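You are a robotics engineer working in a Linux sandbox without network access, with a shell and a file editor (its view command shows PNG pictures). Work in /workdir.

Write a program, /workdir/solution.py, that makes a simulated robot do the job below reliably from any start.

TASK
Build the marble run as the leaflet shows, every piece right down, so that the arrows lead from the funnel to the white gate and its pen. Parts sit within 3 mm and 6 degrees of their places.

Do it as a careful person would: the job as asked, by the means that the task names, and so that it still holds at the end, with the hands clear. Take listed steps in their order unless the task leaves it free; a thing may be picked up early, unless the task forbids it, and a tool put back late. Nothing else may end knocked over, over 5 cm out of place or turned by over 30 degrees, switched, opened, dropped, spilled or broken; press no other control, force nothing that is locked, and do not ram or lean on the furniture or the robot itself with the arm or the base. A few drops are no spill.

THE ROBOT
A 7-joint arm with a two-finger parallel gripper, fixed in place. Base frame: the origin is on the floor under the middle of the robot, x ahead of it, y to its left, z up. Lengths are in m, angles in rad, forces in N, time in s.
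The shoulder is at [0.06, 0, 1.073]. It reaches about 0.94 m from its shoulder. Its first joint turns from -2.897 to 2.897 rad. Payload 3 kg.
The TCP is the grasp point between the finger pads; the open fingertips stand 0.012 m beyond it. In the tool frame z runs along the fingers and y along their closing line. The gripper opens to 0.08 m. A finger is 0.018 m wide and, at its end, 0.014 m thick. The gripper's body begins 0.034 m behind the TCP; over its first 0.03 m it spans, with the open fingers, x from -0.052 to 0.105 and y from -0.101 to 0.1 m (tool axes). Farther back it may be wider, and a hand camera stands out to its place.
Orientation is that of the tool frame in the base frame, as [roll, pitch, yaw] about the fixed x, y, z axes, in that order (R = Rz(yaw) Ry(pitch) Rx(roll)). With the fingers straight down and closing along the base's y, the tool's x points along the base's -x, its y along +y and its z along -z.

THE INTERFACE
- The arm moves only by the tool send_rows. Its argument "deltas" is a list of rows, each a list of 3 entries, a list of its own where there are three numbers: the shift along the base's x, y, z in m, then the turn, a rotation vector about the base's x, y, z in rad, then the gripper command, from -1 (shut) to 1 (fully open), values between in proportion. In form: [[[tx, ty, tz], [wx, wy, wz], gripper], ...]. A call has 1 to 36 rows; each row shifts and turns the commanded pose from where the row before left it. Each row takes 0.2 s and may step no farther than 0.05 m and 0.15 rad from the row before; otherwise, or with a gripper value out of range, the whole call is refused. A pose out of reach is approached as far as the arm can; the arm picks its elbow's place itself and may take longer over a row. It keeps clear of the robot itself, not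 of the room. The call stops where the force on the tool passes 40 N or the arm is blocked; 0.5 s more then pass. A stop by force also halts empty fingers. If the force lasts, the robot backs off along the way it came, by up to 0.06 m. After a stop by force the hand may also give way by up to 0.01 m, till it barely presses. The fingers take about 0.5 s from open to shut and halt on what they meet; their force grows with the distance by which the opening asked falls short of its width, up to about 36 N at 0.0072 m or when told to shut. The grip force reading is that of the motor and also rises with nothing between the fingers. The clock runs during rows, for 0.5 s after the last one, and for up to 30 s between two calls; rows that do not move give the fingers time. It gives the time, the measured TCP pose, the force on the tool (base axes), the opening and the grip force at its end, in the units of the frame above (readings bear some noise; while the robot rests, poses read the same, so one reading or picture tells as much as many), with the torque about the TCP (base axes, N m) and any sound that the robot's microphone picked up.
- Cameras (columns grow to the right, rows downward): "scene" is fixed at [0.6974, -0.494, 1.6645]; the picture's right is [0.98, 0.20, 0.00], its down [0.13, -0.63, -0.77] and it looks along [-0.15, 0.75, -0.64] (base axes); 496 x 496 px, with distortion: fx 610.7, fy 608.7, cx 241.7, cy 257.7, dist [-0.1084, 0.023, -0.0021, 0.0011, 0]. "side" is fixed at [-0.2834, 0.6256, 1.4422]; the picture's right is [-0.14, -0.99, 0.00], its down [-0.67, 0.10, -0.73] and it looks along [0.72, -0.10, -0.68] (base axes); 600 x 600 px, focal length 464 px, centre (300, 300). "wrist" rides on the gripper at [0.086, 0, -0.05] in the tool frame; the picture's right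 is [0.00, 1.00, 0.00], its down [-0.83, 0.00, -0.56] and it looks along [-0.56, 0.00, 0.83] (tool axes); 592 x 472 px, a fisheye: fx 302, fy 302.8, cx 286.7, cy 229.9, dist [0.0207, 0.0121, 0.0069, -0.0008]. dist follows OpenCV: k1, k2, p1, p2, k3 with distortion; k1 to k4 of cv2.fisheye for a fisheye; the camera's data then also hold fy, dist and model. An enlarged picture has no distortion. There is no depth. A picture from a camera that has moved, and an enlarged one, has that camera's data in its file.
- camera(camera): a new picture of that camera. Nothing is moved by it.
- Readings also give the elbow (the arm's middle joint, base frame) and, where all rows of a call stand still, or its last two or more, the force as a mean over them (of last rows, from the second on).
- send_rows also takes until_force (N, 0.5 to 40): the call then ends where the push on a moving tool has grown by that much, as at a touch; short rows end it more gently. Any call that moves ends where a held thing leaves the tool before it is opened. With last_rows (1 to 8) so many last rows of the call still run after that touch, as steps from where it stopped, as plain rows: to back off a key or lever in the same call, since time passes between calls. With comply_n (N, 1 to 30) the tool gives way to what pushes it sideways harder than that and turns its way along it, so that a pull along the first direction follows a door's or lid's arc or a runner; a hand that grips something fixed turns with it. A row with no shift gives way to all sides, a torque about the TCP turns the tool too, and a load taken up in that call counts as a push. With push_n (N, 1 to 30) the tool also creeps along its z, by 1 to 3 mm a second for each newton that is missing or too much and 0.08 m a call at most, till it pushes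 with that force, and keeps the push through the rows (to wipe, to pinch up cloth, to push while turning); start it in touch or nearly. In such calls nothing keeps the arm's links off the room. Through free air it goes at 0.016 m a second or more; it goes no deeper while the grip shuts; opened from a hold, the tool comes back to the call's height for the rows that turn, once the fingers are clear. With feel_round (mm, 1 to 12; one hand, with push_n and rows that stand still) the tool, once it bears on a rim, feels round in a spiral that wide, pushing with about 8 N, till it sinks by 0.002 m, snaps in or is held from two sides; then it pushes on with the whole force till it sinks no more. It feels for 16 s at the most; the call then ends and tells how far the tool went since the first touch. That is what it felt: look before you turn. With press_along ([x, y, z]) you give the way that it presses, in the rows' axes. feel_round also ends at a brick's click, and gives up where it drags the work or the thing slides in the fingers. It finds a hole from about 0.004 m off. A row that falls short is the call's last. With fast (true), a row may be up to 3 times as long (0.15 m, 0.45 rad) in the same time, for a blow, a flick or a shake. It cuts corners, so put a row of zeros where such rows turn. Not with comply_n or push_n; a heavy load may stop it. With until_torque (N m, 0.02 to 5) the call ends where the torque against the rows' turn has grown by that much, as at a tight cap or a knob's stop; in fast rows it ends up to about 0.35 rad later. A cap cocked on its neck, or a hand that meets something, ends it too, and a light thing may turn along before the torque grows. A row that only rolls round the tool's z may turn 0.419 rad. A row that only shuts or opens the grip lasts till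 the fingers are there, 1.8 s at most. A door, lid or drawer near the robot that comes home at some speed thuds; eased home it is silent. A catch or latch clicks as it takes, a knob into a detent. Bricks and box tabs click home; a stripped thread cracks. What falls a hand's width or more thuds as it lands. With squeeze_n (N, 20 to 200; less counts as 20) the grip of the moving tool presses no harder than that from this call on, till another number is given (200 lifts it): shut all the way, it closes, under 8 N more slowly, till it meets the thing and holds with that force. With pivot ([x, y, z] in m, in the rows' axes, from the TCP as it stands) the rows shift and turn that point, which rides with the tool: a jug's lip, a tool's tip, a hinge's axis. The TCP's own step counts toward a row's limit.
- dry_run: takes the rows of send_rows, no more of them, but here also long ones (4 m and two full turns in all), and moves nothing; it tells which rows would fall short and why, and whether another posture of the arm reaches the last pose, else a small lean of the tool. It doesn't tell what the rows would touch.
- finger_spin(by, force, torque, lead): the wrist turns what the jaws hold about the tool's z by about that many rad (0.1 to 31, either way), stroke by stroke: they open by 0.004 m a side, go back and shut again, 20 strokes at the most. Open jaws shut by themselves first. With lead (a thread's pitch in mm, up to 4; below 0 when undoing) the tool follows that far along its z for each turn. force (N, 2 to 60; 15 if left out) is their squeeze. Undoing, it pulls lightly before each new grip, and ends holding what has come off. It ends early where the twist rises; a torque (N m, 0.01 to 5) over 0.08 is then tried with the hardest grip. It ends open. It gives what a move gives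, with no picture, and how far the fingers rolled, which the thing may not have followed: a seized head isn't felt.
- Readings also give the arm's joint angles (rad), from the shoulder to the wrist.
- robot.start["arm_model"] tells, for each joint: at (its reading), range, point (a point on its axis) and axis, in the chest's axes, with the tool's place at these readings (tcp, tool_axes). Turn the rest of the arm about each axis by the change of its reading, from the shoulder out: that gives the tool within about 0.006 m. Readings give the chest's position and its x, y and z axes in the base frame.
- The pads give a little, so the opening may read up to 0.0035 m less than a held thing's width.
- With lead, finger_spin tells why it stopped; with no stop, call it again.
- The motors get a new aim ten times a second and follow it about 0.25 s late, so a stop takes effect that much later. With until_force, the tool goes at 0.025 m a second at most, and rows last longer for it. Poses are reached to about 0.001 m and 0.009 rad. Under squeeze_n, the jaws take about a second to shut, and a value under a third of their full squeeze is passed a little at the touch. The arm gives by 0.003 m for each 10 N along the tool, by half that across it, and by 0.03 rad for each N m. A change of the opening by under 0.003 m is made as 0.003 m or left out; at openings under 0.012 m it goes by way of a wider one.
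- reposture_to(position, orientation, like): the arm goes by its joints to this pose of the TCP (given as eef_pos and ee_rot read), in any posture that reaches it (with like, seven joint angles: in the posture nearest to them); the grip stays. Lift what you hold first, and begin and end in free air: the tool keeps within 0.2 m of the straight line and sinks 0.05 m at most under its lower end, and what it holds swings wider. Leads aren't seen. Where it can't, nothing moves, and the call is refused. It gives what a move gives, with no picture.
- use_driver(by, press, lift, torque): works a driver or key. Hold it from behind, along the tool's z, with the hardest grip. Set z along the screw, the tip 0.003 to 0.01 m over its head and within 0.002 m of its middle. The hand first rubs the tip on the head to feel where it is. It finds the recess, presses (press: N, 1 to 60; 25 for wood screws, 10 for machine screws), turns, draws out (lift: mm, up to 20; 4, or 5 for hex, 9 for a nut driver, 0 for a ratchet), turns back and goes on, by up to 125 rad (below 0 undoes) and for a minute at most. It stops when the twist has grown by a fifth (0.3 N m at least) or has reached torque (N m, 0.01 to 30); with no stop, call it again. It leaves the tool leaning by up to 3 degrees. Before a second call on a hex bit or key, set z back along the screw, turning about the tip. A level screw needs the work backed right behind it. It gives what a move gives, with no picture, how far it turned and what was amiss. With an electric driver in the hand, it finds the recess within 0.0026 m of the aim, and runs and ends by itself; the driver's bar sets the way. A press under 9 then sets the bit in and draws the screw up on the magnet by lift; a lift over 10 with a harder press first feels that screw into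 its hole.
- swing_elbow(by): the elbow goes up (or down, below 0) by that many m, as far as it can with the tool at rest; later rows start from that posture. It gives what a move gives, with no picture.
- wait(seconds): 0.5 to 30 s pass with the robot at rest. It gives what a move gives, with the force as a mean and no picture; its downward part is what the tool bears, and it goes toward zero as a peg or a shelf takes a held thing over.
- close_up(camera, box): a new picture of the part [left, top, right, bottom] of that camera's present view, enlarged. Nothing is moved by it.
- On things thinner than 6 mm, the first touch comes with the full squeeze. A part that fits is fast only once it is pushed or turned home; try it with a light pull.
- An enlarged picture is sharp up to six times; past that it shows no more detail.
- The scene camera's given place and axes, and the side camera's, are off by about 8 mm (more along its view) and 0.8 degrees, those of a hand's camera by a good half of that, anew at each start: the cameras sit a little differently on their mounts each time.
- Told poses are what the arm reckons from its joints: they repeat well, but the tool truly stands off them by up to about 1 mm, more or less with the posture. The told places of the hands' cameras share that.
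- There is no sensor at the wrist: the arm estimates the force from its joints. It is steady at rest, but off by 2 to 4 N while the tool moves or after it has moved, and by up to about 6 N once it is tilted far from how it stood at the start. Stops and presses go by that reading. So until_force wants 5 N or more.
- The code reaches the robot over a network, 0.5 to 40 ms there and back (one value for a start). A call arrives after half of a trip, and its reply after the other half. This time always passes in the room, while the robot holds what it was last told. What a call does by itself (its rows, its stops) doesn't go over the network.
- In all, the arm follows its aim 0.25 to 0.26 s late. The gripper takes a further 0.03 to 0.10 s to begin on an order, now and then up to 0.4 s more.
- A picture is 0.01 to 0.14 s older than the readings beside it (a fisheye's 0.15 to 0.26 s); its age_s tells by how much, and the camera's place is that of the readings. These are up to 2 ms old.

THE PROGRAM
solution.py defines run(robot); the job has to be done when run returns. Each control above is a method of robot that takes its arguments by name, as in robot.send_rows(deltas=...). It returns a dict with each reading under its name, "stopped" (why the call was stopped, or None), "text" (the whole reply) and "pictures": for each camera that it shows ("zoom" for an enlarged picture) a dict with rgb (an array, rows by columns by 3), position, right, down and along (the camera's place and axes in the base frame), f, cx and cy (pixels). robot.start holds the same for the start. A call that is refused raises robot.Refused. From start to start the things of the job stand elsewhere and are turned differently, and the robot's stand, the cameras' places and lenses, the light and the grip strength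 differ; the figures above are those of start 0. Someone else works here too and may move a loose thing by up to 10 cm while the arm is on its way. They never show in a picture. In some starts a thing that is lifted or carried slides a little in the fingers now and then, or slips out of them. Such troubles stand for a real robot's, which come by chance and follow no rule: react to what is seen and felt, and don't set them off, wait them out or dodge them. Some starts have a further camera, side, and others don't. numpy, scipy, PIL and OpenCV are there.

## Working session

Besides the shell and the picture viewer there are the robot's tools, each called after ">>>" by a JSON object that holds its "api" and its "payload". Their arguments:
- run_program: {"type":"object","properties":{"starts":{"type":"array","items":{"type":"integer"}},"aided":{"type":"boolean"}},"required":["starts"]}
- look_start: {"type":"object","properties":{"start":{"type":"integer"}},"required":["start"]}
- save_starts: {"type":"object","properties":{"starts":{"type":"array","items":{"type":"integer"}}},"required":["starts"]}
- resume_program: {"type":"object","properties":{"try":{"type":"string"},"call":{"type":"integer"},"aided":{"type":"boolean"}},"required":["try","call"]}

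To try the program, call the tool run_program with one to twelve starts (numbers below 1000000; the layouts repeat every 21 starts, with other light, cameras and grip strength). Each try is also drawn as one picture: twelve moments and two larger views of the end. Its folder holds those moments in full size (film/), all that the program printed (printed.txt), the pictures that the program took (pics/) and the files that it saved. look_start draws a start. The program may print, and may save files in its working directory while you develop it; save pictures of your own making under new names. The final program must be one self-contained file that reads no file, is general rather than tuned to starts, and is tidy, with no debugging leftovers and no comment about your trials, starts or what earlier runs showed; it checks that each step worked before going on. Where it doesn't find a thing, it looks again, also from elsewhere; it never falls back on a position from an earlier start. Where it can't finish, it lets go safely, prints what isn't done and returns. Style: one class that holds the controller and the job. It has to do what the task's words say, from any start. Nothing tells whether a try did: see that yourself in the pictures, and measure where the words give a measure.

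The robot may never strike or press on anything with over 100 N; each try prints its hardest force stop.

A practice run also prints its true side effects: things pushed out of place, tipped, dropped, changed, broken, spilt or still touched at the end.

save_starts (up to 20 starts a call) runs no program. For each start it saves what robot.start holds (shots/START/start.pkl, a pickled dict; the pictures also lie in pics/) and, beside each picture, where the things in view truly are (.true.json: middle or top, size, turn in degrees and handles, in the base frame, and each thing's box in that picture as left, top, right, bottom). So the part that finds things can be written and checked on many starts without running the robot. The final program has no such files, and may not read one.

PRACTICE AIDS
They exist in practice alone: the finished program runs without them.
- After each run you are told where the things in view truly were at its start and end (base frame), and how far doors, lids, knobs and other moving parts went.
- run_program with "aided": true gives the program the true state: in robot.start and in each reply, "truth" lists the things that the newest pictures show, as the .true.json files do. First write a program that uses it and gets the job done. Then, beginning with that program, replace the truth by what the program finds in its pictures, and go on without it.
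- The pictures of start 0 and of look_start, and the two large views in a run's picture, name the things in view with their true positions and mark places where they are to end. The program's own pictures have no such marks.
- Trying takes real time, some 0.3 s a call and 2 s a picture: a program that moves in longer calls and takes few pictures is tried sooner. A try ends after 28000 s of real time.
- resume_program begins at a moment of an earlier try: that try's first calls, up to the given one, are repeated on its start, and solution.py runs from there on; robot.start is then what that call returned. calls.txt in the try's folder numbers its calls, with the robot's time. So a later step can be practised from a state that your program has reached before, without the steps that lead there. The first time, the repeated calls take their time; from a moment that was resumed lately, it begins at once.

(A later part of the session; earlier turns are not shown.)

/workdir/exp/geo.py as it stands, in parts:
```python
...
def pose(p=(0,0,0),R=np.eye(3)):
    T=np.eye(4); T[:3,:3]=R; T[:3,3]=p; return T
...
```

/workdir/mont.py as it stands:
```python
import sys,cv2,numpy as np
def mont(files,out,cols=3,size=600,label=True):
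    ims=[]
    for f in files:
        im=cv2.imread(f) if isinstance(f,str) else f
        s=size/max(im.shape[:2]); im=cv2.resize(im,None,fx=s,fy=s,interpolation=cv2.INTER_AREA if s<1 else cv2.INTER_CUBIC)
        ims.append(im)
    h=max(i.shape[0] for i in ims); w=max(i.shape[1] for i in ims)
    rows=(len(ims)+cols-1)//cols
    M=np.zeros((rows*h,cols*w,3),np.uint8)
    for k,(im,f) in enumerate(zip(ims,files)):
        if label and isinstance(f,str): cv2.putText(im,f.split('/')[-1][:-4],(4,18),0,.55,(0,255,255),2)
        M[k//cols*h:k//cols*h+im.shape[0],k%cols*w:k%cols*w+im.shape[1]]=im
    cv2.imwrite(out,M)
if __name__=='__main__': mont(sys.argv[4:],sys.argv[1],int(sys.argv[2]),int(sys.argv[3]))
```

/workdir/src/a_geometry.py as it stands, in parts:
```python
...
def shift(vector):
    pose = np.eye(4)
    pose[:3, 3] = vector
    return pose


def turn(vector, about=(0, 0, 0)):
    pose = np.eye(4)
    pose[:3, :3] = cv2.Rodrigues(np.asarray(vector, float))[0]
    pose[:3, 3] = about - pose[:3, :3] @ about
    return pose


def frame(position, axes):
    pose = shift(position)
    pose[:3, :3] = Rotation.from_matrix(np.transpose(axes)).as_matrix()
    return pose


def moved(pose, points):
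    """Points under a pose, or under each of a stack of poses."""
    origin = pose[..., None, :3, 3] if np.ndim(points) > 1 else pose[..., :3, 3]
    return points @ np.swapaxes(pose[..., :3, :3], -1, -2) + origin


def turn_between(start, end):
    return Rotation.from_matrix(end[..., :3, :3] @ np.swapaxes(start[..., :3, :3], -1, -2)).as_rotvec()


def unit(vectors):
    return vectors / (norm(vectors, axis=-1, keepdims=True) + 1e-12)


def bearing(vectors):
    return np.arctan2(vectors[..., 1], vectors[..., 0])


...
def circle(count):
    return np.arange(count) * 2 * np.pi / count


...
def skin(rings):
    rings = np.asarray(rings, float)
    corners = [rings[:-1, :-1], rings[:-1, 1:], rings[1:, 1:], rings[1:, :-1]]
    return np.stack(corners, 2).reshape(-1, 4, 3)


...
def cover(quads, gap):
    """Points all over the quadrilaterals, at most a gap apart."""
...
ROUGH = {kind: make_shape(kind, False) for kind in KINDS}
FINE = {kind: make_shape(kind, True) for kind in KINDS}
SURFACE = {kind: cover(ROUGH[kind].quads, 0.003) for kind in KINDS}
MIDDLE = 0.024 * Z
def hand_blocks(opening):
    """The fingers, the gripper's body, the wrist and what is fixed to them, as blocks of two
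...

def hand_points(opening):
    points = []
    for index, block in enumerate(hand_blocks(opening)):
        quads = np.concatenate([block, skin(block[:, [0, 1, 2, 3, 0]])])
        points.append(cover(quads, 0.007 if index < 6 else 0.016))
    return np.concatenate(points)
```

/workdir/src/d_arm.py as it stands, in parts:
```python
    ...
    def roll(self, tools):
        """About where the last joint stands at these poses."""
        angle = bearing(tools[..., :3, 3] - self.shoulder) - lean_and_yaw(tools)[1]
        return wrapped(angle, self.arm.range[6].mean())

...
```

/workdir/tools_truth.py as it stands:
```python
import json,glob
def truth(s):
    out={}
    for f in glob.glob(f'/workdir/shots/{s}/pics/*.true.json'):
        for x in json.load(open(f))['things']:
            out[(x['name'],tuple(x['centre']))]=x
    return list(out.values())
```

View /tmp/a.png

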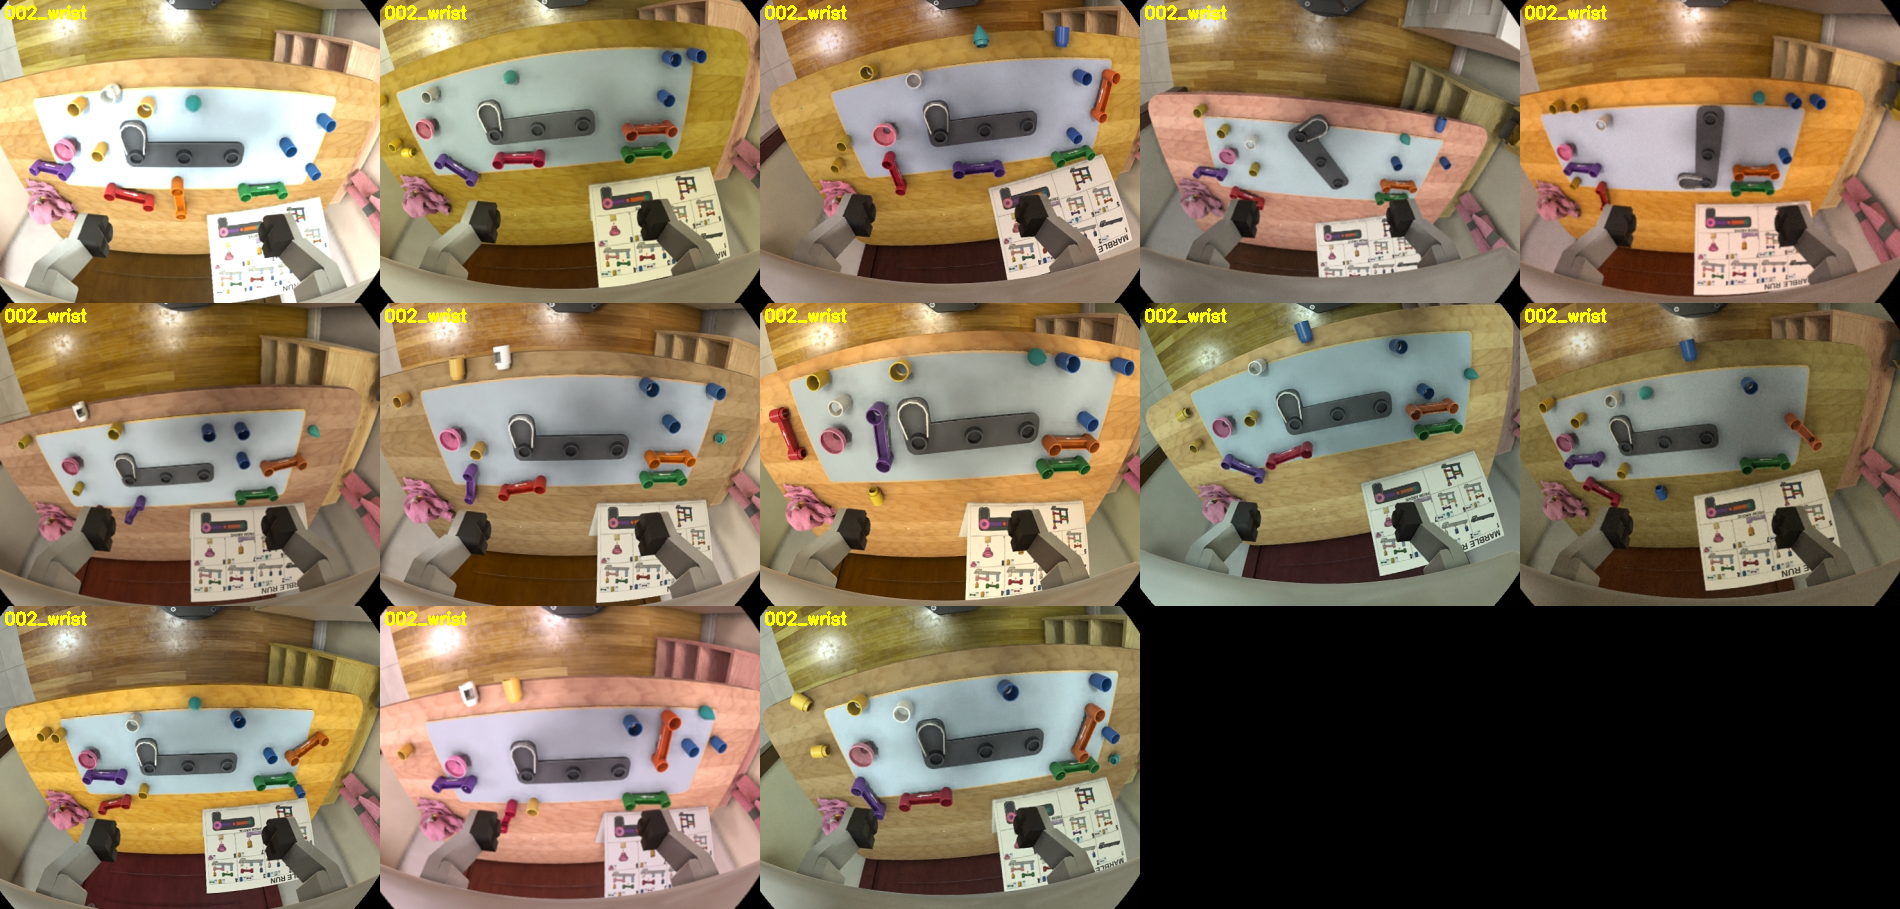

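```bash
cd /workdir && cat > src/b_camera.py <<'E'


# The hand's camera

def make_view(picture):
    told = frame(picture["position"], [picture[axis] for axis in ("right", "down", "along")])
    return SimpleNamespace(rgb=picture["rgb"], told=told, pose=told, dist=picture.get("dist"),
                           focal=np.array([picture["f"], picture.get("fy", picture["f"])]),
                           centre=np.array([picture["cx"], picture["cy"]]) - 0.5)


def stretch(view, angle):
    """The fisheye's radius at an angle off its axis, over that angle."""
    return np.polyval([*view.dist[::-1], 1], np.minimum(angle, 1.6) ** 2)


def project(view, points):
    local = (points - view.pose[:3, 3]) @ view.pose[:3, :3]
    if view.dist is None:
        return local[..., :2] / np.maximum(local[..., 2:], 0.001) * view.focal + view.centre
    across = np.hypot(local[..., :1], local[..., 1:2]) + 1e-9
    angle = np.arctan2(across, local[..., 2:])
    return local[..., :2] * (angle * stretch(view, angle) / across) * view.focal + view.centre


def rays(view, pixels):
    """The pixels' directions in the camera's own frame."""
    flat = (pixels - view.centre) / view.focal
    radius = norm(flat, axis=-1, keepdims=True)
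    angle = np.arctan(radius)
    if view.dist is not None:
        for _ in range(8):
            angle = radius / stretch(view, angle)
    return np.concatenate([unit(flat) * np.sin(angle), np.cos(angle)], -1)


def sample(image, pixels):
    """The image at these pixels; zero outside it."""
    flat = np.reshape(pixels, (-1, 2)).astype(np.float32)
    padded = np.pad(flat, ((0, 1024 - len(flat) % 1024), (0, 0))).reshape(-1, 1024, 2)
    values = cv2.remap(image, padded, None, cv2.INTER_LINEAR).reshape(-1, *image.shape[2:])
    return values[:len(flat)].reshape(pixels.shape[:-1] + image.shape[2:])


def hidden(eye, points, quads):
    """Which points lie behind one of the quadrilaterals."""
    corners, sight = (quads - eye).astype(np.float32), (points - eye).astype(np.float32)
    normals = np.cross(corners[:, 2] - corners[:, 0], corners[:, 3] - corners[:, 1])
    offsets = (corners[:, 0] * normals).sum(1)
    walls = np.cross(corners, np.roll(corners, -1, 1) - corners) * np.sign(offsets)[:, None, None]
    behind = (sight - 0.0003 * unit(sight)) @ (normals.T * np.sign(offsets)) > abs(offsets)
    for side in range(4):
        behind &= sight @ walls[:, side].T >= 0
    return behind.any(1)


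def open_sight(view, mount, opening):
    """The part of a picture that shows neither the hand nor the lens's dark corners."""
    height, width = view.rgb.shape[:2]
    sight = rays(view, np.stack(np.meshgrid(np.arange(1.5, width, 4), np.arange(1.5, height, 4)), -1))
    hand = np.concatenate([block_faces(block) for block in hand_blocks(opening)[:7]])
    free = ~hidden(mount[:3, 3], moved(mount, sight.reshape(-1, 3)), hand).reshape(sight.shape[:2])
    free = cv2.erode((free & (sight[..., 2] > 0.47)).astype(np.uint8), np.ones((3, 3)))
    return cv2.resize(free, (width, height), interpolation=cv2.INTER_NEAREST)


def match_views(views):
    """Spots that two views share: the numbers of both views, and the spot's ray in each."""
    sift, spots, pairs = cv2.SIFT_create(1500, contrastThreshold=0.015, enable_precise_upscale=True), [], []
    for view in views:
        keys, looks = sift.detectAndCompute(cv2.cvtColor(view.rgb, cv2.COLOR_RGB2GRAY), view.free)
        spots.append((rays(view, np.array([key.pt for key in keys])), np.sqrt(looks / looks.sum(1, keepdims=True))))
    for i, j in combinations(range(len(views)), 2):
        apart = 1 - spots[i][1] @ spots[j][1].T
        nearest, best = apart.argmin(1), np.partition(apart, 1, axis=1)
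        sure = np.flatnonzero((best[:, 0] < 0.55 * best[:, 1]) & (apart.argmin(0)[nearest] == np.arange(len(apart))))
        pairs += [((i, j), (spots[i][0][k], spots[j][0][nearest[k]])) for k in sure]
    return map(np.array, zip(*pairs))


def calibrate(views):
    """How the camera truly sits against its told place, and the room's spots that show it."""
    numbers, sights = match_views(views)
    told = np.array([view.told for view in views])

    def lines(x):
        poses = (told @ shift(x[:3]) @ turn(x[3:]))[numbers]
        return poses[..., :3, 3].swapaxes(0, 1), (poses[..., :3, :3] @ sights[..., None])[..., 0].swapaxes(0, 1)

    def misses(x):
        (here, there), (a, b) = lines(x)
        planes = np.cross(there - here, [a, b])
        return (planes[0] * b).sum(1) / (norm(planes, axis=(0, 2)) + 1e-9)
    x = np.zeros(6)
    for noise in (0.01, 0.003, 0.001):
        x = least_squares(misses, x, loss="cauchy", f_scale=noise, x_scale=0.01).x
    (here, there), (a, b) = lines(x)
    across = np.cross(a, b)
    depth = (np.cross(there - here, b) * across).sum(1) / ((across ** 2).sum(1) + 1e-12)
    good = (abs(misses(x)) < 0.0025) & (norm(across, axis=1) > 0.2) & (depth > 0.1)
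    return shift(x[:3]) @ turn(x[3:]), (here + a * depth[:, None])[good]
E
python - <<'E'
import re
s=open('/workdir/src/a_geometry.py').read()
old=s[s.index('def hand_points'):]
new='''def block_faces(block):
    return np.concatenate([block, skin(block[:, [0, 1, 2, 3, 0]])])


def hand_points(opening):
    return np.concatenate([cover(block_faces(block), 0.007 if index < 6 else 0.016)
                           for index, block in enumerate(hand_blocks(opening))])
'''
open('/workdir/src/a_geometry.py','w').write(s.replace(old,new))
E
cat > dev.py <<'E'
import glob,json,time,pickle,sys,os
for _f in sorted(glob.glob('/workdir/src/[abc]*.py')): exec(compile(open(_f).read(),_f,'exec'))
from tools_truth import truth
from mont import mont
np.set_printoptions(precision=3,suppress=True,linewidth=200)
MOUNT=frame([0.0858,0,-0.0497],[[0,1,0],[-.8269,0,-.5623],[-.5623,0,.8269]])
RUNS={int(d.split('start')[1]):d for d in sorted(glob.glob('/workdir/runs/00[78]_start*'))}
def loadpic(f):
    p=json.load(open(f[:-3]+'json')); p['rgb']=cv2.imread(f)[...,::-1].copy(); return p
def load(s):
    V=[make_view(loadpic(f)) for f in sorted(glob.glob(RUNS[s]+'/pics/*wrist.png'))]
    for v in V: v.free=open_sight(v,MOUNT,.08)
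    return V
def tz(s): return [t for t in truth(s%21) if 'base' in t['name']][0]['foot_top_z'][0]-.006
E
cat > exp/t1.py <<'E'
exec(open('/workdir/dev.py').read())
C={}
for s in sorted(RUNS):
    V=load(s); out=[]
    for n in (5,13):
        t=time.time(); M,P=calibrate(V[:n]); c=V[2].pose[:3,3]
        z=P[(norm(P[:,:2]-c[:2],axis=1)<.45)&(abs(P[:,2]-c[2]+.45)<.15),2]
        m=z[(abs(z[:,None]-z)<.003).sum(1).argmax()]; m=np.median(z[abs(z-m)<.003])
        out.append(f"{(M[:3,3]*1e3).round(1)} {(turn_between(np.eye(4),M)*1e3).round(1)} n{len(P)} {(abs(z-m)<.003).sum()} dz {(m-tz(s))*1e3:.1f} {time.time()-t:.1f}s")
    print(s,*out); C[s]=M,P
pickle.dump(C,open('/tmp/cal.pkl','wb'))
v=V[3]; v.free=open_sight(v,MOUNT@M,.08); cv2.imwrite('/tmp/a.png',(v.rgb[...,::-1]*(.5+.5*v.free[...,None])).astype(np.uint8))
E
python exp/t1.py
```

```text
0 [ 0.2 -0.9 -6.4] [0.3 2.4 4. ] n311 17 dz 22.2 0.4s [  1.    0.8 -10.8] [2.6 0.5 7.1] n1212 53 dz -0.3 1.4s
1 [-0.  -3.2  9.4] [ 3.7 -4.  -4.9] n131 21 dz -0.0 0.4s [-0.3 -2.9  7.2] [ 4.2 -4.  -0.9] n1255 161 dz -2.0 1.3s
2 [-0.7  0.  -5.4] [-3.1 -2.4  7.2] n206 17 dz 2.7 0.4s [-0.1  0.8 -3.7] [-2.4 -0.7  5.1] n540 72 dz 2.6 1.2s
3 [-0.5 -1.   6.6] [ 3.2 -9.7 15.9] n316 68 dz 4.0 0.5s [-3.5 -2.7  3.3] [-0.9 -4.1  3.2] n1474 237 dz 1.2 1.3s
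4 [-1.1  7.  -1. ] [ 1.2 -1.  -6. ] n156 53 dz -1.2 0.4s [-0.5  6.4 -0.5] [ 0.4 -1.8 -5.8] n1098 228 dz -1.2 1.3s
5 [-2.5  3.5 -4.7] [ 5.5  0.3 -9.2] n218 25 dz 9.4 0.4s [-3.5  2.7 -4.4] [ 4.9  2.  -8.5] n1157 164 dz 3.1 1.2s
9 [ 0.6  0.8 -1.2] [  1.8 -10.4   6.7] n309 31 dz -1.9 0.4s [ 0.3  0.9 -2.5] [ 1.8 -9.6  6.3] n1212 102 dz -0.6 1.4s
10 [-0.1 -0.8  5.3] [ 2.7 -2.3  6. ] n271 21 dz 91.1 0.4s [-0.2 -0.3 -1.2] [ 2.7 -2.1  0.8] n1130 110 dz 58.5 1.1s
11 [-1.7  3.7  2.9] [ 1.7 -3.1  1.2] n349 25 dz 92.1 0.4s [-1.7  3.7  3.3] [ 2.3 -2.7 -0.9] n1330 104 dz 91.5 1.2s
13 [1.2 1.7 7.3] [ 7.  -2.6 -8.5] n115 12 dz 1.0 0.4s [ 0.6 -0.1  4.6] [ 4.7 -2.1 -7.7] n1093 126 dz -0.7 1.1s
15 [ 2.8  1.3 -2.8] [ 3.6  5.  -3.1] n229 91 dz 1.9 0.4s [ 1.1  0.8 -2.8] [ 3.3  7.7 -3.9] n1141 316 dz 1.7 1.3s
17 [-2.  -0.6  7.9] [ 2.1 -5.2 -9.9] n331 57 dz -4.4 0.5s [ 1.   2.8 -4.1] [ 6.3 -9.1 -3.6] n908 151 dz -2.7 1.3s
20 [ 0.7 -0.9  2.7] [ 1.7 -2.2  7.6] n557 44 dz 58.5 0.5s [ 1.  -0.2  2. ] [ 2.8 -2.5  7.7] n1255 116 dz 58.3 1.5s
```

View /tmp/a.png

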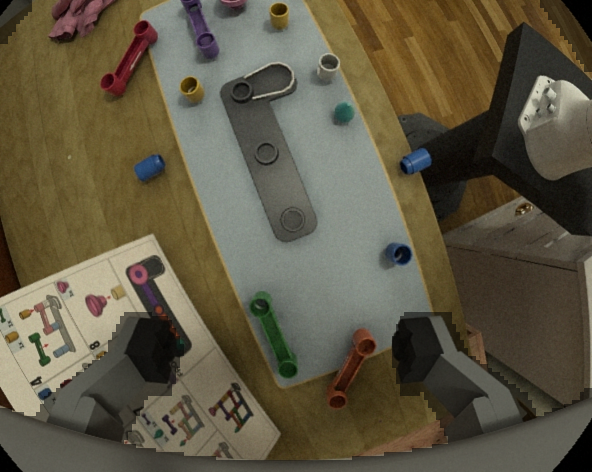

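```bash
cd /workdir && cat >> src/b_camera.py <<'E'


def overlay(views, images, points):
    """What each view's image holds at these points; NaN where the view doesn't show them."""
    layers = []
    for view, image in zip(views, images):
        pixels = project(view, points)
        layers.append(sample(image, pixels).astype(np.float32))
        layers[-1][sample(view.free, pixels) == 0] = np.nan
    return np.array(layers)


def middling(layers):
    """The median of the layers that aren't NaN; zero where all are."""
    count = np.isfinite(layers).sum(0, keepdims=True)
    ranks = np.concatenate([(count - 1) // 2, count // 2])
    return np.nan_to_num(np.take_along_axis(np.sort(layers, 0), ranks, 0).mean(0))
E
cat > exp/t2.py <<'E'
exec(open('/workdir/dev.py').read())
C=pickle.load(open('/tmp/cal.pkl','rb')); ims=[]
def grid(pose,half,gap):
    x,y=np.meshgrid(np.arange(-half[0],half[0],gap),np.arange(-half[1],half[1],gap)); return moved(pose,np.dstack([x,y,0*x]))
def field(v):
    I=np.sqrt(cv2.GaussianBlur(v.rgb.astype(np.float32),(0,0),.8)+5)
    gx,gy=cv2.Sobel(I,-1,1,0),cv2.Sobel(I,-1,0,1); m=(gx*gx+gy*gy).sum(2)
    v.noise=np.median(m[v.free>0]); v.energy=m/(m+8*v.noise)
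for s in sorted(RUNS):
    V=load(s); M,P=C[s]; c=V[2].pose[:3,3]
    zs=c[2]-.45+np.arange(-.12,.12,.003); cost=[]
    for z in zs:
        L=overlay(V[:5],[cv2.GaussianBlur(np.log(v.rgb+np.float32(10)),(0,0),2) for v in V[:5]],grid(shift([c[0],c[1],z]),(.25,.25),.006))
        cost.append(np.nanmean(abs(L-middling(L))))
    for v in V: v.pose=v.told@M; field(v)
    print(s,round((zs[np.argmin(cost)]-tz(s))*1e3),np.array([v.noise for v in V]).round(1))
    if s in (0,1,2,3,9,20):
        b=(V[10].pose[:3,3]+V[11].pose[:3,3]+V[6].pose[:3,3]+V[7].pose[:3,3])/4; b[2]=tz(s)+.022
        G=grid(shift(b)@turn(bearing(V[10].pose[:3,3]-V[11].pose[:3,3])*Z),(.56,.32),.003)
        ims.append(middling(overlay(V,[v.rgb for v in V],G))[...,::-1].astype(np.uint8))
        E=middling(overlay(V,[cv2.GaussianBlur(v.energy,(0,0),2) for v in V],G))
        ims.append(cv2.applyColorMap((cv2.GaussianBlur(E,(0,0),3)*255).astype(np.uint8),cv2.COLORMAP_JET))
mont(ims,'/tmp/a.png',4,480)
E
python exp/t2.py
```

```text
0 8 [1.5 1.8 1.4 1.4 1.3 1.  0.9 0.8 0.9 1.1 1.2 1.1 1.1]
1 20 [1.7 1.5 1.  1.1 1.1 1.  1.1 0.9 0.9 1.  1.2 1.3 1.1]
2 3 [1.5 1.5 1.1 1.  1.4 0.9 1.  0.9 0.9 1.  1.1 1.  1. ]
3 20 [1.3 2.  1.3 1.3 1.4 1.1 1.  0.9 1.1 1.1 1.2 1.2 1. ]
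4 4 [1.2 1.6 1.5 1.3 1.5 1.1 1.1 1.  1.2 1.2 1.4 1.3 1.2]
5 11 [1.  1.5 0.9 0.8 1.  0.8 0.8 0.8 0.8 0.9 1.1 0.9 0.8]
9 10 [1.  1.5 1.2 1.1 1.2 1.1 1.  1.  1.1 1.1 1.2 1.2 1.1]
10 15 [2.2 2.1 1.7 1.5 1.7 1.3 1.1 1.2 1.3 1.4 1.5 1.2 1.2]
11 6 [1.3 1.7 0.9 0.9 1.1 0.6 0.7 0.7 0.7 0.8 0.9 0.9 0.7]
13 15 [1.1 1.5 0.9 0.9 1.  0.8 0.8 0.8 0.8 0.9 1.1 1.  0.8]
15 10 [1.1 1.5 0.9 0.9 0.9 0.9 0.8 0.9 1.  0.9 1.2 1.3 1.1]
17 7 [1.3 1.2 1.1 1.2 1.3 1.1 1.  1.  0.8 0.9 1.2 1.2 1.2]
20 12 [1.5 1.9 1.7 1.6 1.8 1.4 1.5 1.3 1.3 1.4 1.5 1.5 1.4]
```

View /tmp/a.png

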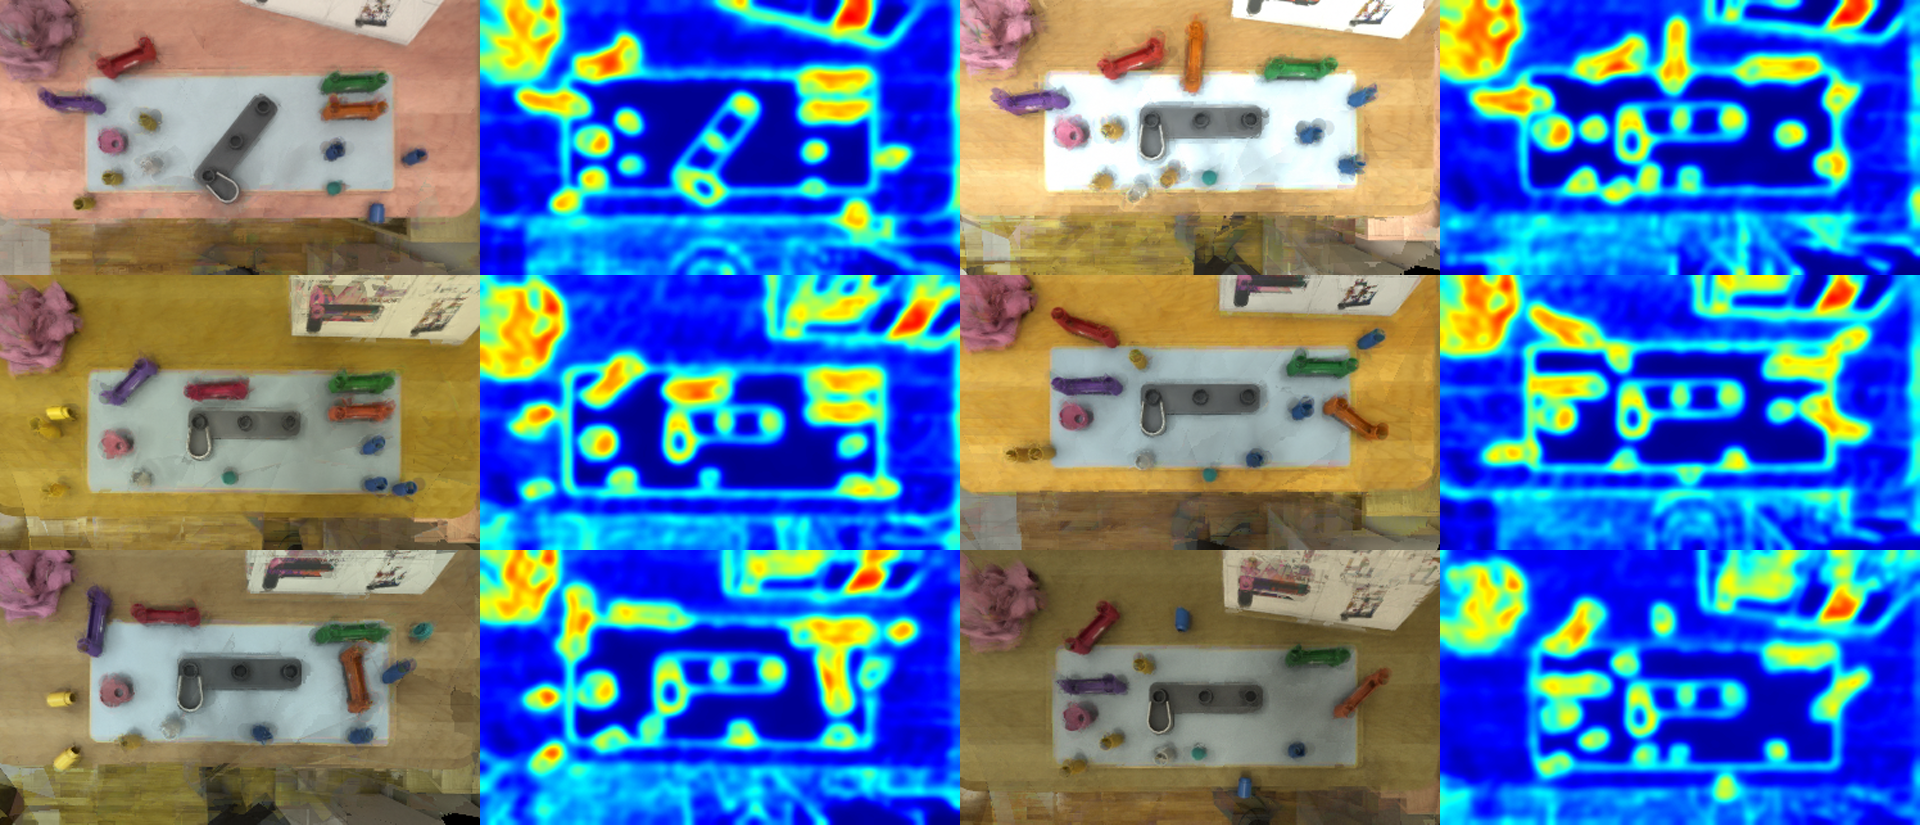

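```bash
cd /workdir && cat > src/c_fit.py <<'E'


# Fitting shapes to pictures. A thing has a kind, a pose and a scale.

def changed(thing, **changes):
    return SimpleNamespace(**{**vars(thing), **changes})


def sized(thing):
    return thing.pose @ np.diag([thing.scale] * 3 + [1])


def surface(thing):
    return moved(sized(thing), SURFACE[thing.kind])


def middle(thing):
    return moved(sized(thing), MIDDLE)


def mark_edges(view):
    """Adds the picture's smoothed tones, and its edges' strengths and (doubled) angles."""
    tones = cv2.GaussianBlur(np.sqrt(view.rgb + np.float32(5)), (0, 0), 0.8)
    right, down = cv2.Sobel(tones, -1, 1, 0), cv2.Sobel(tones, -1, 0, 1)
    power = (right ** 2 + down ** 2).sum(2)
    grain = max(float(np.median(power[view.free > 0])), 0.3)
    view.tones, view.strength = tones / grain ** 0.5, power / (power + 6 * grain)
    view.angles = np.dstack([(right ** 2 - down ** 2).sum(2), (2 * right * down).sum(2)])
    view.angles /= (power + 6 * grain)[..., None]


def outline(things, eye, others=(), shapes=FINE):
    """The things' edges that show from the eye, as short strokes: two ends x strokes x 3."""
    strokes, screens = [], []
    for thing in [*things, *others]:
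        shape, pose = shapes[thing.kind], sized(thing)
        front = ((moved(inv(pose), eye) - shape.quads[:, 0]) * shape.normals).sum(1) > 0
        edge = (front[shape.one] != front[shape.other]) | (shape.sharp & front[shape.one])
        strokes.append(moved(pose, shape.points[edge] + [[[0]], [[1e-4]]] * shape.directions[edge]))
        screens.append(moved(pose, shape.quads[front]))
    strokes = np.concatenate(strokes[:len(things)], 1)
    for quads in screens:
        corners = unit(quads.reshape(-1, 3) - eye)
        near = unit(strokes[0] - eye) @ corners.mean(0) >= (corners @ corners.mean(0)).min()
        near[near] = hidden(eye, strokes[0, near], quads)
        strokes = strokes[:, ~near]
    return strokes


def draw(view, strokes):
    """The strokes' pixels and normals in a picture, and which of them it shows."""
    pixels, ends = project(view, strokes)
    return pixels, unit(ends - pixels)[:, ::-1] * [1, -1], sample(view.free, pixels) > 0


def agreement(things, views, shifts=np.zeros((1, 3)), others=(), shapes=FINE):
    """How well the outline runs along the pictures' edges (up to 1), for each shift of the things."""
    total, count = np.zeros(len(shifts)), 10
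    for view in views:
        pixels, normals, shown = draw(view, outline(things, view.pose[:3, 3], others, shapes))
        centre = np.mean([middle(thing) for thing in things], 0)
        slides = (project(view, centre + shifts) - project(view, centre)).astype(np.float32)
        doubled = 2 * bearing(normals[shown])
        found = sample(view.angles, pixels[shown].astype(np.float32) + slides[:, None])
        total += found.reshape(len(shifts), -1) @ np.stack([np.cos(doubled), np.sin(doubled)], 1).ravel()
        count += shown.sum()
    return total / count


def nearest_edges(view, pixels, normals, reach):
    """How far along its normal each pixel lies from an edge within about that reach, and a weight."""
    steps = np.arange(-round(2.5 * reach) - 1.5, round(2.5 * reach) + 2, 0.5)
    tones = sample(view.tones, pixels[:, None] + normals[:, None] * steps[:, None])
    slope = norm(tones[:, 2:] - tones[:, :-2], axis=2)
    before, here, after, steps = slope[:, :-2], slope[:, 1:-1], slope[:, 2:], steps[2:-2]
    trust = (here > before) * (here >= after) * here ** 2 / (here ** 2 + 0.15)
    best = np.arange(len(pixels)), (trust * here ** 0.3 * np.exp(-0.5 * (steps / reach) ** 2)).argmax(1)
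    bend = np.minimum(before - 2 * here + after, -1e-6)
    miss = steps[best[1]] + np.clip(0.25 * (before - after) / bend, -0.5, 0.5)[best]
    return miss, trust[best] / (1 + (miss / reach) ** 2) ** 2


def fit(things, views, motion, spread, slack, others=()):
    """The parameters x, about as large as spread at most, for which motion(x, view) lays the
    things' outline on the pictures' edges. At first these may lie off it by slack (m)."""
    x = np.zeros(len(spread))
    for stage in (1, 0.5, 0.25, 0.1):
        seen = [(view, outline(things, moved(inv(motion(x, view)), view.pose[:3, 3]), others)) for view in views]
        for _ in range(3):
            stiffness, pull = np.eye(len(x)), -x / spread
            for view, strokes in seen:
                now = moved(motion(x, view), strokes)
                pixels, normals, shown = draw(view, now)
                if shown.sum() > 10:
                    zoom = view.focal[0] / np.median(norm(now[0, shown] - view.pose[:3, 3], axis=1))
                    miss, weight = nearest_edges(view, pixels, normals, max(stage * slack * zoom, 0.8))
                    nudges = np.array([motion(x + nudge, view) for nudge in 0.001 * np.diag(spread)])
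                    effect = ((project(view, moved(nudges, strokes[0])) - pixels) * normals).sum(2) / 0.001
                    stiffness += 0.3 * effect * weight * shown @ effect.T
                    pull += 0.3 * effect * weight * shown @ miss
            x += np.linalg.solve(stiffness, pull) * spread
    return x


def fit_motion(things, views, slack, turns, others=()):
    """The rigid motion that fits things to pictures; turns: how far they may be off about x, y, z."""
    centre = np.mean([middle(thing) for thing in things], 0)

    def motion(x, view=None):
        return shift(x[:3]) @ turn(x[3:], centre)
    return motion(fit(things, views, motion, np.array([slack] * 3 + list(turns)), slack, others))


def fit_camera(base, things, views, slack):
    """Fits the camera's seat, the kit's scale and the base's pose together. Gives the change of the seat."""
    centre = base.pose[:3, 3]

    def resized(x):
        return changed(base, pose=shift(x[6:9]) @ turn(x[9:12], centre) @ base.pose, scale=base.scale + x[12])

    def seat(x):
        return shift(x[:3]) @ turn(x[3:6])

    def motion(x, view):
        return view.pose @ inv(view.pose @ seat(x)) @ sized(resized(x)) @ inv(sized(base))
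    x = fit([base], views, motion, np.array([0.01] * 9 + [0.002, 0.002, 0.1, 0.1]), slack, things)
    vars(base).update(vars(resized(x)))
    return seat(x)


def grid(*steps):
    """All points with these x, y and z."""
    return np.stack(np.meshgrid(*steps, indexing="ij"), -1).reshape(-1, 3)


def around(reach, gap):
    return np.arange(-round(reach / gap), round(reach / gap) + 1) * gap


def blurred(views, point, width):
    """The views with their edges smeared over a width (m) at the point."""
    return [changed(view, angles=cv2.GaussianBlur(
        view.angles, (0, 0), width * view.focal[0] / norm(point - view.pose[:3, 3]))) for view in views]


def best_of(guesses, views, shifts, others=(), shapes=ROUGH):
    """The guess that agrees best with the pictures, under the best of the shifts."""
    scores = np.array([agreement([guess], views, shifts, others, shapes) for guess in guesses])
    which, way = np.unravel_index(scores.argmax(), scores.shape)
    return changed(guesses[which], pose=shift(shifts[way]) @ guesses[which].pose)
E
cat > src/c_find.py <<'E'


# Finding the board, the base and the pieces

def plan_view(views, images, pose, half, gap):
    """Points over a rectangle of the pose's x-y plane, and what most of the images hold there."""
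    xs, ys = around(half[0], gap), around(half[1], gap)
    points = moved(pose, grid(xs, ys, [0])).reshape(len(xs), len(ys), 3)
    return points, middling(overlay(views, images, points))


def find_level(views, near):
    """The height at which the views agree best on what lies round a point."""
    images = [cv2.GaussianBlur(np.log(view.rgb + np.float32(10)), (0, 0), 2) for view in views]

    def discord(rise):
        layers = overlay(views, images, near + grid(around(0.25, 0.006), around(0.25, 0.006), [rise]))
        return np.nanmean(abs(layers - middling(layers)))
    return near[2] + min(around(0.15, 0.003), key=discord)


def find_board(views, near):
    """The pale blue board at a point's height: its pose (x away from the robot) and half sizes."""
    points, rgb = plan_view(views, [view.rgb for view in views], shift(near), (0.6, 0.6), 0.003)
    blueness = np.clip(128 + 200 * (rgb[..., 2] - rgb[..., 0]) / (rgb[..., 2] + rgb[..., 0] + 1), 60, 135)
    close = (norm(points - near, axis=2) < 0.3) & rgb.any(2)
    limit = cv2.threshold(blueness[close].astype(np.uint8), 0, 1, cv2.THRESH_OTSU)[0]
    patches = ndimage.label(ndimage.binary_opening((blueness > limit) & rgb.any(2), iterations=7))[0]
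    patch = patches == 1 + np.bincount(patches[close])[1:].argmax()
    spots = points[ndimage.binary_fill_holes(patch)]

    def bounds(yaw):
        return np.percentile(moved(turn(-yaw * Z), spots), [1, 99], axis=0)
    yaw = min(bearing(spots.mean(0)) + around(0.78, 0.01), key=lambda yaw: np.ptp(bounds(yaw), 0)[:2].prod())
    return SimpleNamespace(pose=turn(yaw * Z) @ shift(bounds(yaw).mean(0)), half=np.ptp(bounds(yaw), 0)[:2] * 0.515)


def find_base(views, board):
    """The base, roughly: a dark plate of its outline on the board."""
    points, rgb = plan_view(views, [view.rgb for view in views], board.pose, board.half, 0.004)
    dark = np.clip(1 - rgb.max(2) / np.median(rgb.max(2)) - np.ptp(rgb, 2) / (rgb.max(2) + 1), 0, 0.25)
    found = []
    for yaw in circle(72):
        plate = np.zeros((91, 91), np.float32)
        plate[tuple((moved(turn(yaw * Z), SURFACE["base"])[:, :2] / 0.004 + 45.5).astype(int).T)] = 1
        match = cv2.filter2D(dark, -1, plate, borderType=cv2.BORDER_CONSTANT)
        found.append((match.max(), yaw + bearing(board.pose[:3, 0]), match.argmax()))
    _, yaw, spot = max(found)
    spot = points.reshape(-1, 3)[spot]
    guesses = [SimpleNamespace(kind="base", pose=shift(spot) @ turn((yaw + more) * Z), scale=scale)
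               for more in np.r_[around(0.09, 0.03), np.pi + around(0.09, 0.03)] for scale in 1 + around(0.12, 0.03)]
    views = blurred(facing(views, spot, 6), spot, 0.0015)
    base = best_of(guesses, views, grid(around(0.018, 0.003), around(0.018, 0.003), [-0.005]))
    return best_of([base], views, grid(around(0.004, 0.002), around(0.004, 0.002), around(0.016, 0.002)))


def facing(views, point, count):
    """The nearest views that show a point and what is round it."""
    corners = point + grid([-0.02, 0.02], [-0.02, 0.02], [0])
    showing = [view for view in views if sample(view.free, project(view, corners)).all()]
    return sorted(showing, key=lambda view: norm(point - view.pose[:3, 3]) / view.focal[0])[:count]
E
cat >> dev.py <<'E'
def show(v,things,others=(),crop=None,size=400):
    st=outline(things,v.pose[:3,3],others); u,n,sh=draw(v,st)
    if crop is None: c=(u[sh].min(0)+u[sh].max(0))/2 if sh.any() else v.centre; r=np.ptp(u[sh],axis=0).max()*.65 if sh.any() else 200
    else: c=np.array(v.rgb.shape[1::-1])/2; r=c[0]
    k=size/(2*r); A=np.array([[k,0,size/2-k*c[0]],[0,k,size/2-k*c[1]]]); im=cv2.warpAffine(v.rgb[...,::-1],A,(size,size),flags=cv2.INTER_CUBIC)
    for p in u[sh]@A[:,:2].T+A[:,2]: cv2.circle(im,tuple((p*8).round().astype(int).tolist()),5,(0,255,0),-1,cv2.LINE_AA,3)
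    return im
def true(s,name): return [t for t in truth(s%21) if name in t['name']]
E
cat > exp/t3.py <<'E'
exec(open('/workdir/dev.py').read())
C=pickle.load(open('/tmp/cal.pkl','rb')); ims=[]; R={}
for s in sorted(RUNS):
    V=load(s); t=time.time(); near=V[2].pose[:3,3]-.45*Z
    near[2]=find_level(V[:5],near); b0=find_board(V[:5],near)
    M,P=C[s]
    for v in V: v.pose=v.told@M; v.free=open_sight(v,MOUNT@M,.08); mark_edges(v)
    near=b0.pose[:3,3].copy(); near[2]=find_level(V,near); b=find_board(V,near); base=find_base(V,b); t1=time.time()
    for sl in (.005,.002):
        M=M@fit_camera(base,[],V,sl)
        for v in V: v.pose=v.told@M
    b=find_board(V,np.r_[b.pose[:2,3],base.pose[2,3]])
    T=true(s,'base')[0]; B=(true(s,'board')+[dict(centre=0,yaw=0,size=[0,0])])[0]
    print(s,'lev',round((near[2]-tz(s))*1e3),'board',[((x.pose[:3,3]-B['centre'])[:2]*1e3).round().tolist()+[round(np.degrees(bearing(x.pose[:3,0]))-90-B['yaw'])]+((2*x.half-B['size'][1::-1])*1e3).round().tolist() for x in (b0,b)],
      'base',((moved(sized(base),np.array([0,-.0275,.01]))-T['centre'])*1e3).round(1),round(np.degrees(bearing(base.pose[:3,0]))-T['yaw'],1),round(base.scale*280-T['size'][0]*1e3,1),agreement([base],V),(M[:3,3]*1e3).round(1),(turn_between(np.eye(4),M)*1e3).round(1),f'{t1-t:.0f} {time.time()-t1:.0f}s')
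    R[s]=M,P,b,base
pickle.dump(R,open('/tmp/base.pkl','wb'))
E
python exp/t3.py
```

```text
0 lev 11 board [[-2.0, -7.0, 0, -11.0, -24.0], [-1.0, -1.0, 0, -3.0, -1.0]] base [-0.5  0.8  1.6] 0.4 -0.3 [0.721] [  0.3   0.9 -12.6] [2.  2.2 7.5] 4 1s
1 lev 11 board [[463.0, 387.0, -45, 293.0, 806.0], [469.0, 383.0, -44, 295.0, 808.0]] base [-0.2 -1.3  0.9] -0.1 -1.2 [0.751] [ 0.1 -3.   5.5] [ 2.3 -4.6 -0.6] 4 1s
2 lev 9 board [[0.0, -0.0, 0, -4.0, -5.0], [1.0, 0.0, 0, -7.0, -6.0]] base [0.1 0.2 0.2] 0.5 -0.8 [0.689] [-4.4  2.  -2.1] [0.4 6.3 5.4] 4 1s
3 lev 11 board [[-4.0, -0.0, -1, -10.0, -26.0], [1.0, 0.0, 0, -4.0, -6.0]] base [0.7 0.1 0.3] -0.3 -0.6 [0.749] [-2.9 -4.   3.3] [-3.8 -4.8  3.3] 4 1s
4 lev 10 board [[444.0, 356.0, -49, 295.0, 722.0], [446.0, 353.0, -49, 289.0, 721.0]] base [ 0.2  0.5 -0.7] -0.4 0.0 [0.731] [-1.1  4.8 -0.6] [-3.5  0.1 -4.3] 4 1s
5 lev 17 board [[0.0, -2.0, -1, -5.0, -5.0], [2.0, -2.0, -1, -4.0, 4.0]] base [-0.5  0.1  0.2] -0.0 -0.8 [0.731] [-3.7 -0.7 -1.7] [-0.9  3.2 -6. ] 3 1s
9 lev 10 board [[8.0, -4.0, 3, 4.0, -7.0], [7.0, -3.0, 1, 1.0, -3.0]] base [ 0.1  0.  -0.1] 0.4 0.2 [0.755] [ 0.1 -0.5 -3.4] [-2.9 -8.3  7.7] 3 1s
10 lev 9 board [[-5.0, 3.0, 0, -14.0, -30.0], [-1.0, -0.0, 0, -9.0, -9.0]] base [ 0.7 -0.3 -1.8] -0.2 -1.7 [0.657] [-1.7  1.5  1.6] [ 6.9  1.8 -1.6] 3 1s
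11 lev 12 board [[-1.0, 2.0, 0, -4.0, -1.0], [-0.0, -1.0, 0, -5.0, -6.0]] base [-0.8 -0.1 -0.9] 0.1 0.2 [0.728] [-1.9 -0.2  4.7] [-3.8 -3.1  1. ] 4 1s
13 lev 12 board [[437.0, 372.0, -46, 294.0, 718.0], [440.0, 372.0, -46, 295.0, 723.0]] base [-0.2 -0.6 -0.5] -0.5 -0.7 [0.748] [ 1.  -1.8  5. ] [ 0.8 -1.9 -4.9] 4 1s
15 lev 16 board [[-2.0, -2.0, 0, -5.0, -3.0], [-2.0, -0.0, 0, -5.0, -3.0]] base [-0.3 -0.2  0.2] -0.5 0.1 [0.77] [ 2.3 -1.4 -0.9] [-0.3  6.4 -2.6] 4 1s
17 lev 7 board [[3.0, 6.0, 1, -3.0, -5.0], [3.0, 2.0, 0, -1.0, 2.0]] base [ 0.8  1.4 -1.8] 0.1 -0.2 [0.723] [ 2.2 -0.8 -6.8] [ -2.4 -10.8  -1.9] 4 1s
20 lev 9 board [[0.0, -0.0, 0, -10.0, -15.0], [-0.0, -1.0, 0, -6.0, -6.0]] base [-0.1 -0.3 -0.5] -0.1 -0.9 [0.68] [ 2.3  0.7 -0.7] [ 4.6 -4.8  7.2] 4 1s
```

```bash
cd /workdir && cat > exp/t4.py <<'E'
exec(open('/workdir/dev.py').read())
R=pickle.load(open('/tmp/base.pkl','rb')); S={}
def tone(P,V):
    L=overlay(V,[v.rgb for v in V],P).reshape(-1,3); return np.nanmedian(L,0)
for s in sorted(RUNS):
    V=load(s); M,P,b,base=R[s]
    for v in V: v.pose=v.told@M; v.free=open_sight(v,MOUNT@M,.08)
    g=tone(surface(base),V); S.setdefault('grey',[]).append(np.r_[g/g[1]*100,g])
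    T=[t for t in truth(s) if 'marble' in t['name'] and 'base' not in t['name']]
    T+=[dict(name='table',centre=moved(b.pose,np.array([.22,0,0]))),dict(name='board',centre=moved(b.pose,np.array([-.08,.1,0])))]
    for t in T:
        c=tone(t['centre']+grid(*[around(.008,.002)]*3),facing(V,np.array(t['centre']),8))
        S.setdefault(t['name'].split()[0],[]).append(np.concatenate([cv2.cvtColor(np.float32([[x]]),cv2.COLOR_RGB2HSV)[0,0]*[1,100,100] for x in (c/g.mean(),c/g)]))
for k,v in S.items():
    v=np.array(v); 
    if k=='red': v[:,[0,3]]=(v[:,[0,3]]+180)%360-180
    print(f'{k:7}',' '.join(f'{a:.0f}..{b:.0f}..{c:.0f}' for a,b,c in np.percentile(v,[0,50,100],axis=0).T))
E
python exp/t4.py
```

```text
grey    89..100..111 100..100..100 90..99..106 65..84..112 65..85..117 59..80..119
blue    203..217..225 37..51..62 80..111..186 210..218..223 41..53..64 81..110..198
white   8..46..116 7..13..22 153..184..217 38..44..58 6..9..14 148..178..211
red     -11..-1..7 55..71..84 127..148..185 -13..-1..7 60..70..82 123..147..172
green   110..122..132 47..53..62 89..111..127 112..123..131 47..54..59 87..109..125
yellow  30..41..52 44..66..87 114..165..292 32..41..49 49..65..86 111..161..307
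orange  11..23..30 66..80..91 145..164..198 13..23..31 69..79..91 141..163..198
purple  256..274..285 31..46..52 91..127..153 265..270..275 38..46..50 95..131..159
teal    156..169..179 46..50..56 108..128..163 158..173..177 45..51..56 109..127..158
pink    0..340..357 21..39..54 100..127..235 329..342..356 30..37..49 97..127..219
table   17..33..45 40..56..89 158..194..282 17..34..43 39..52..89 162..188..263
board   0..180..274 3..8..16 153..197..248 180..194..204 3..7..9 148..196..244
```

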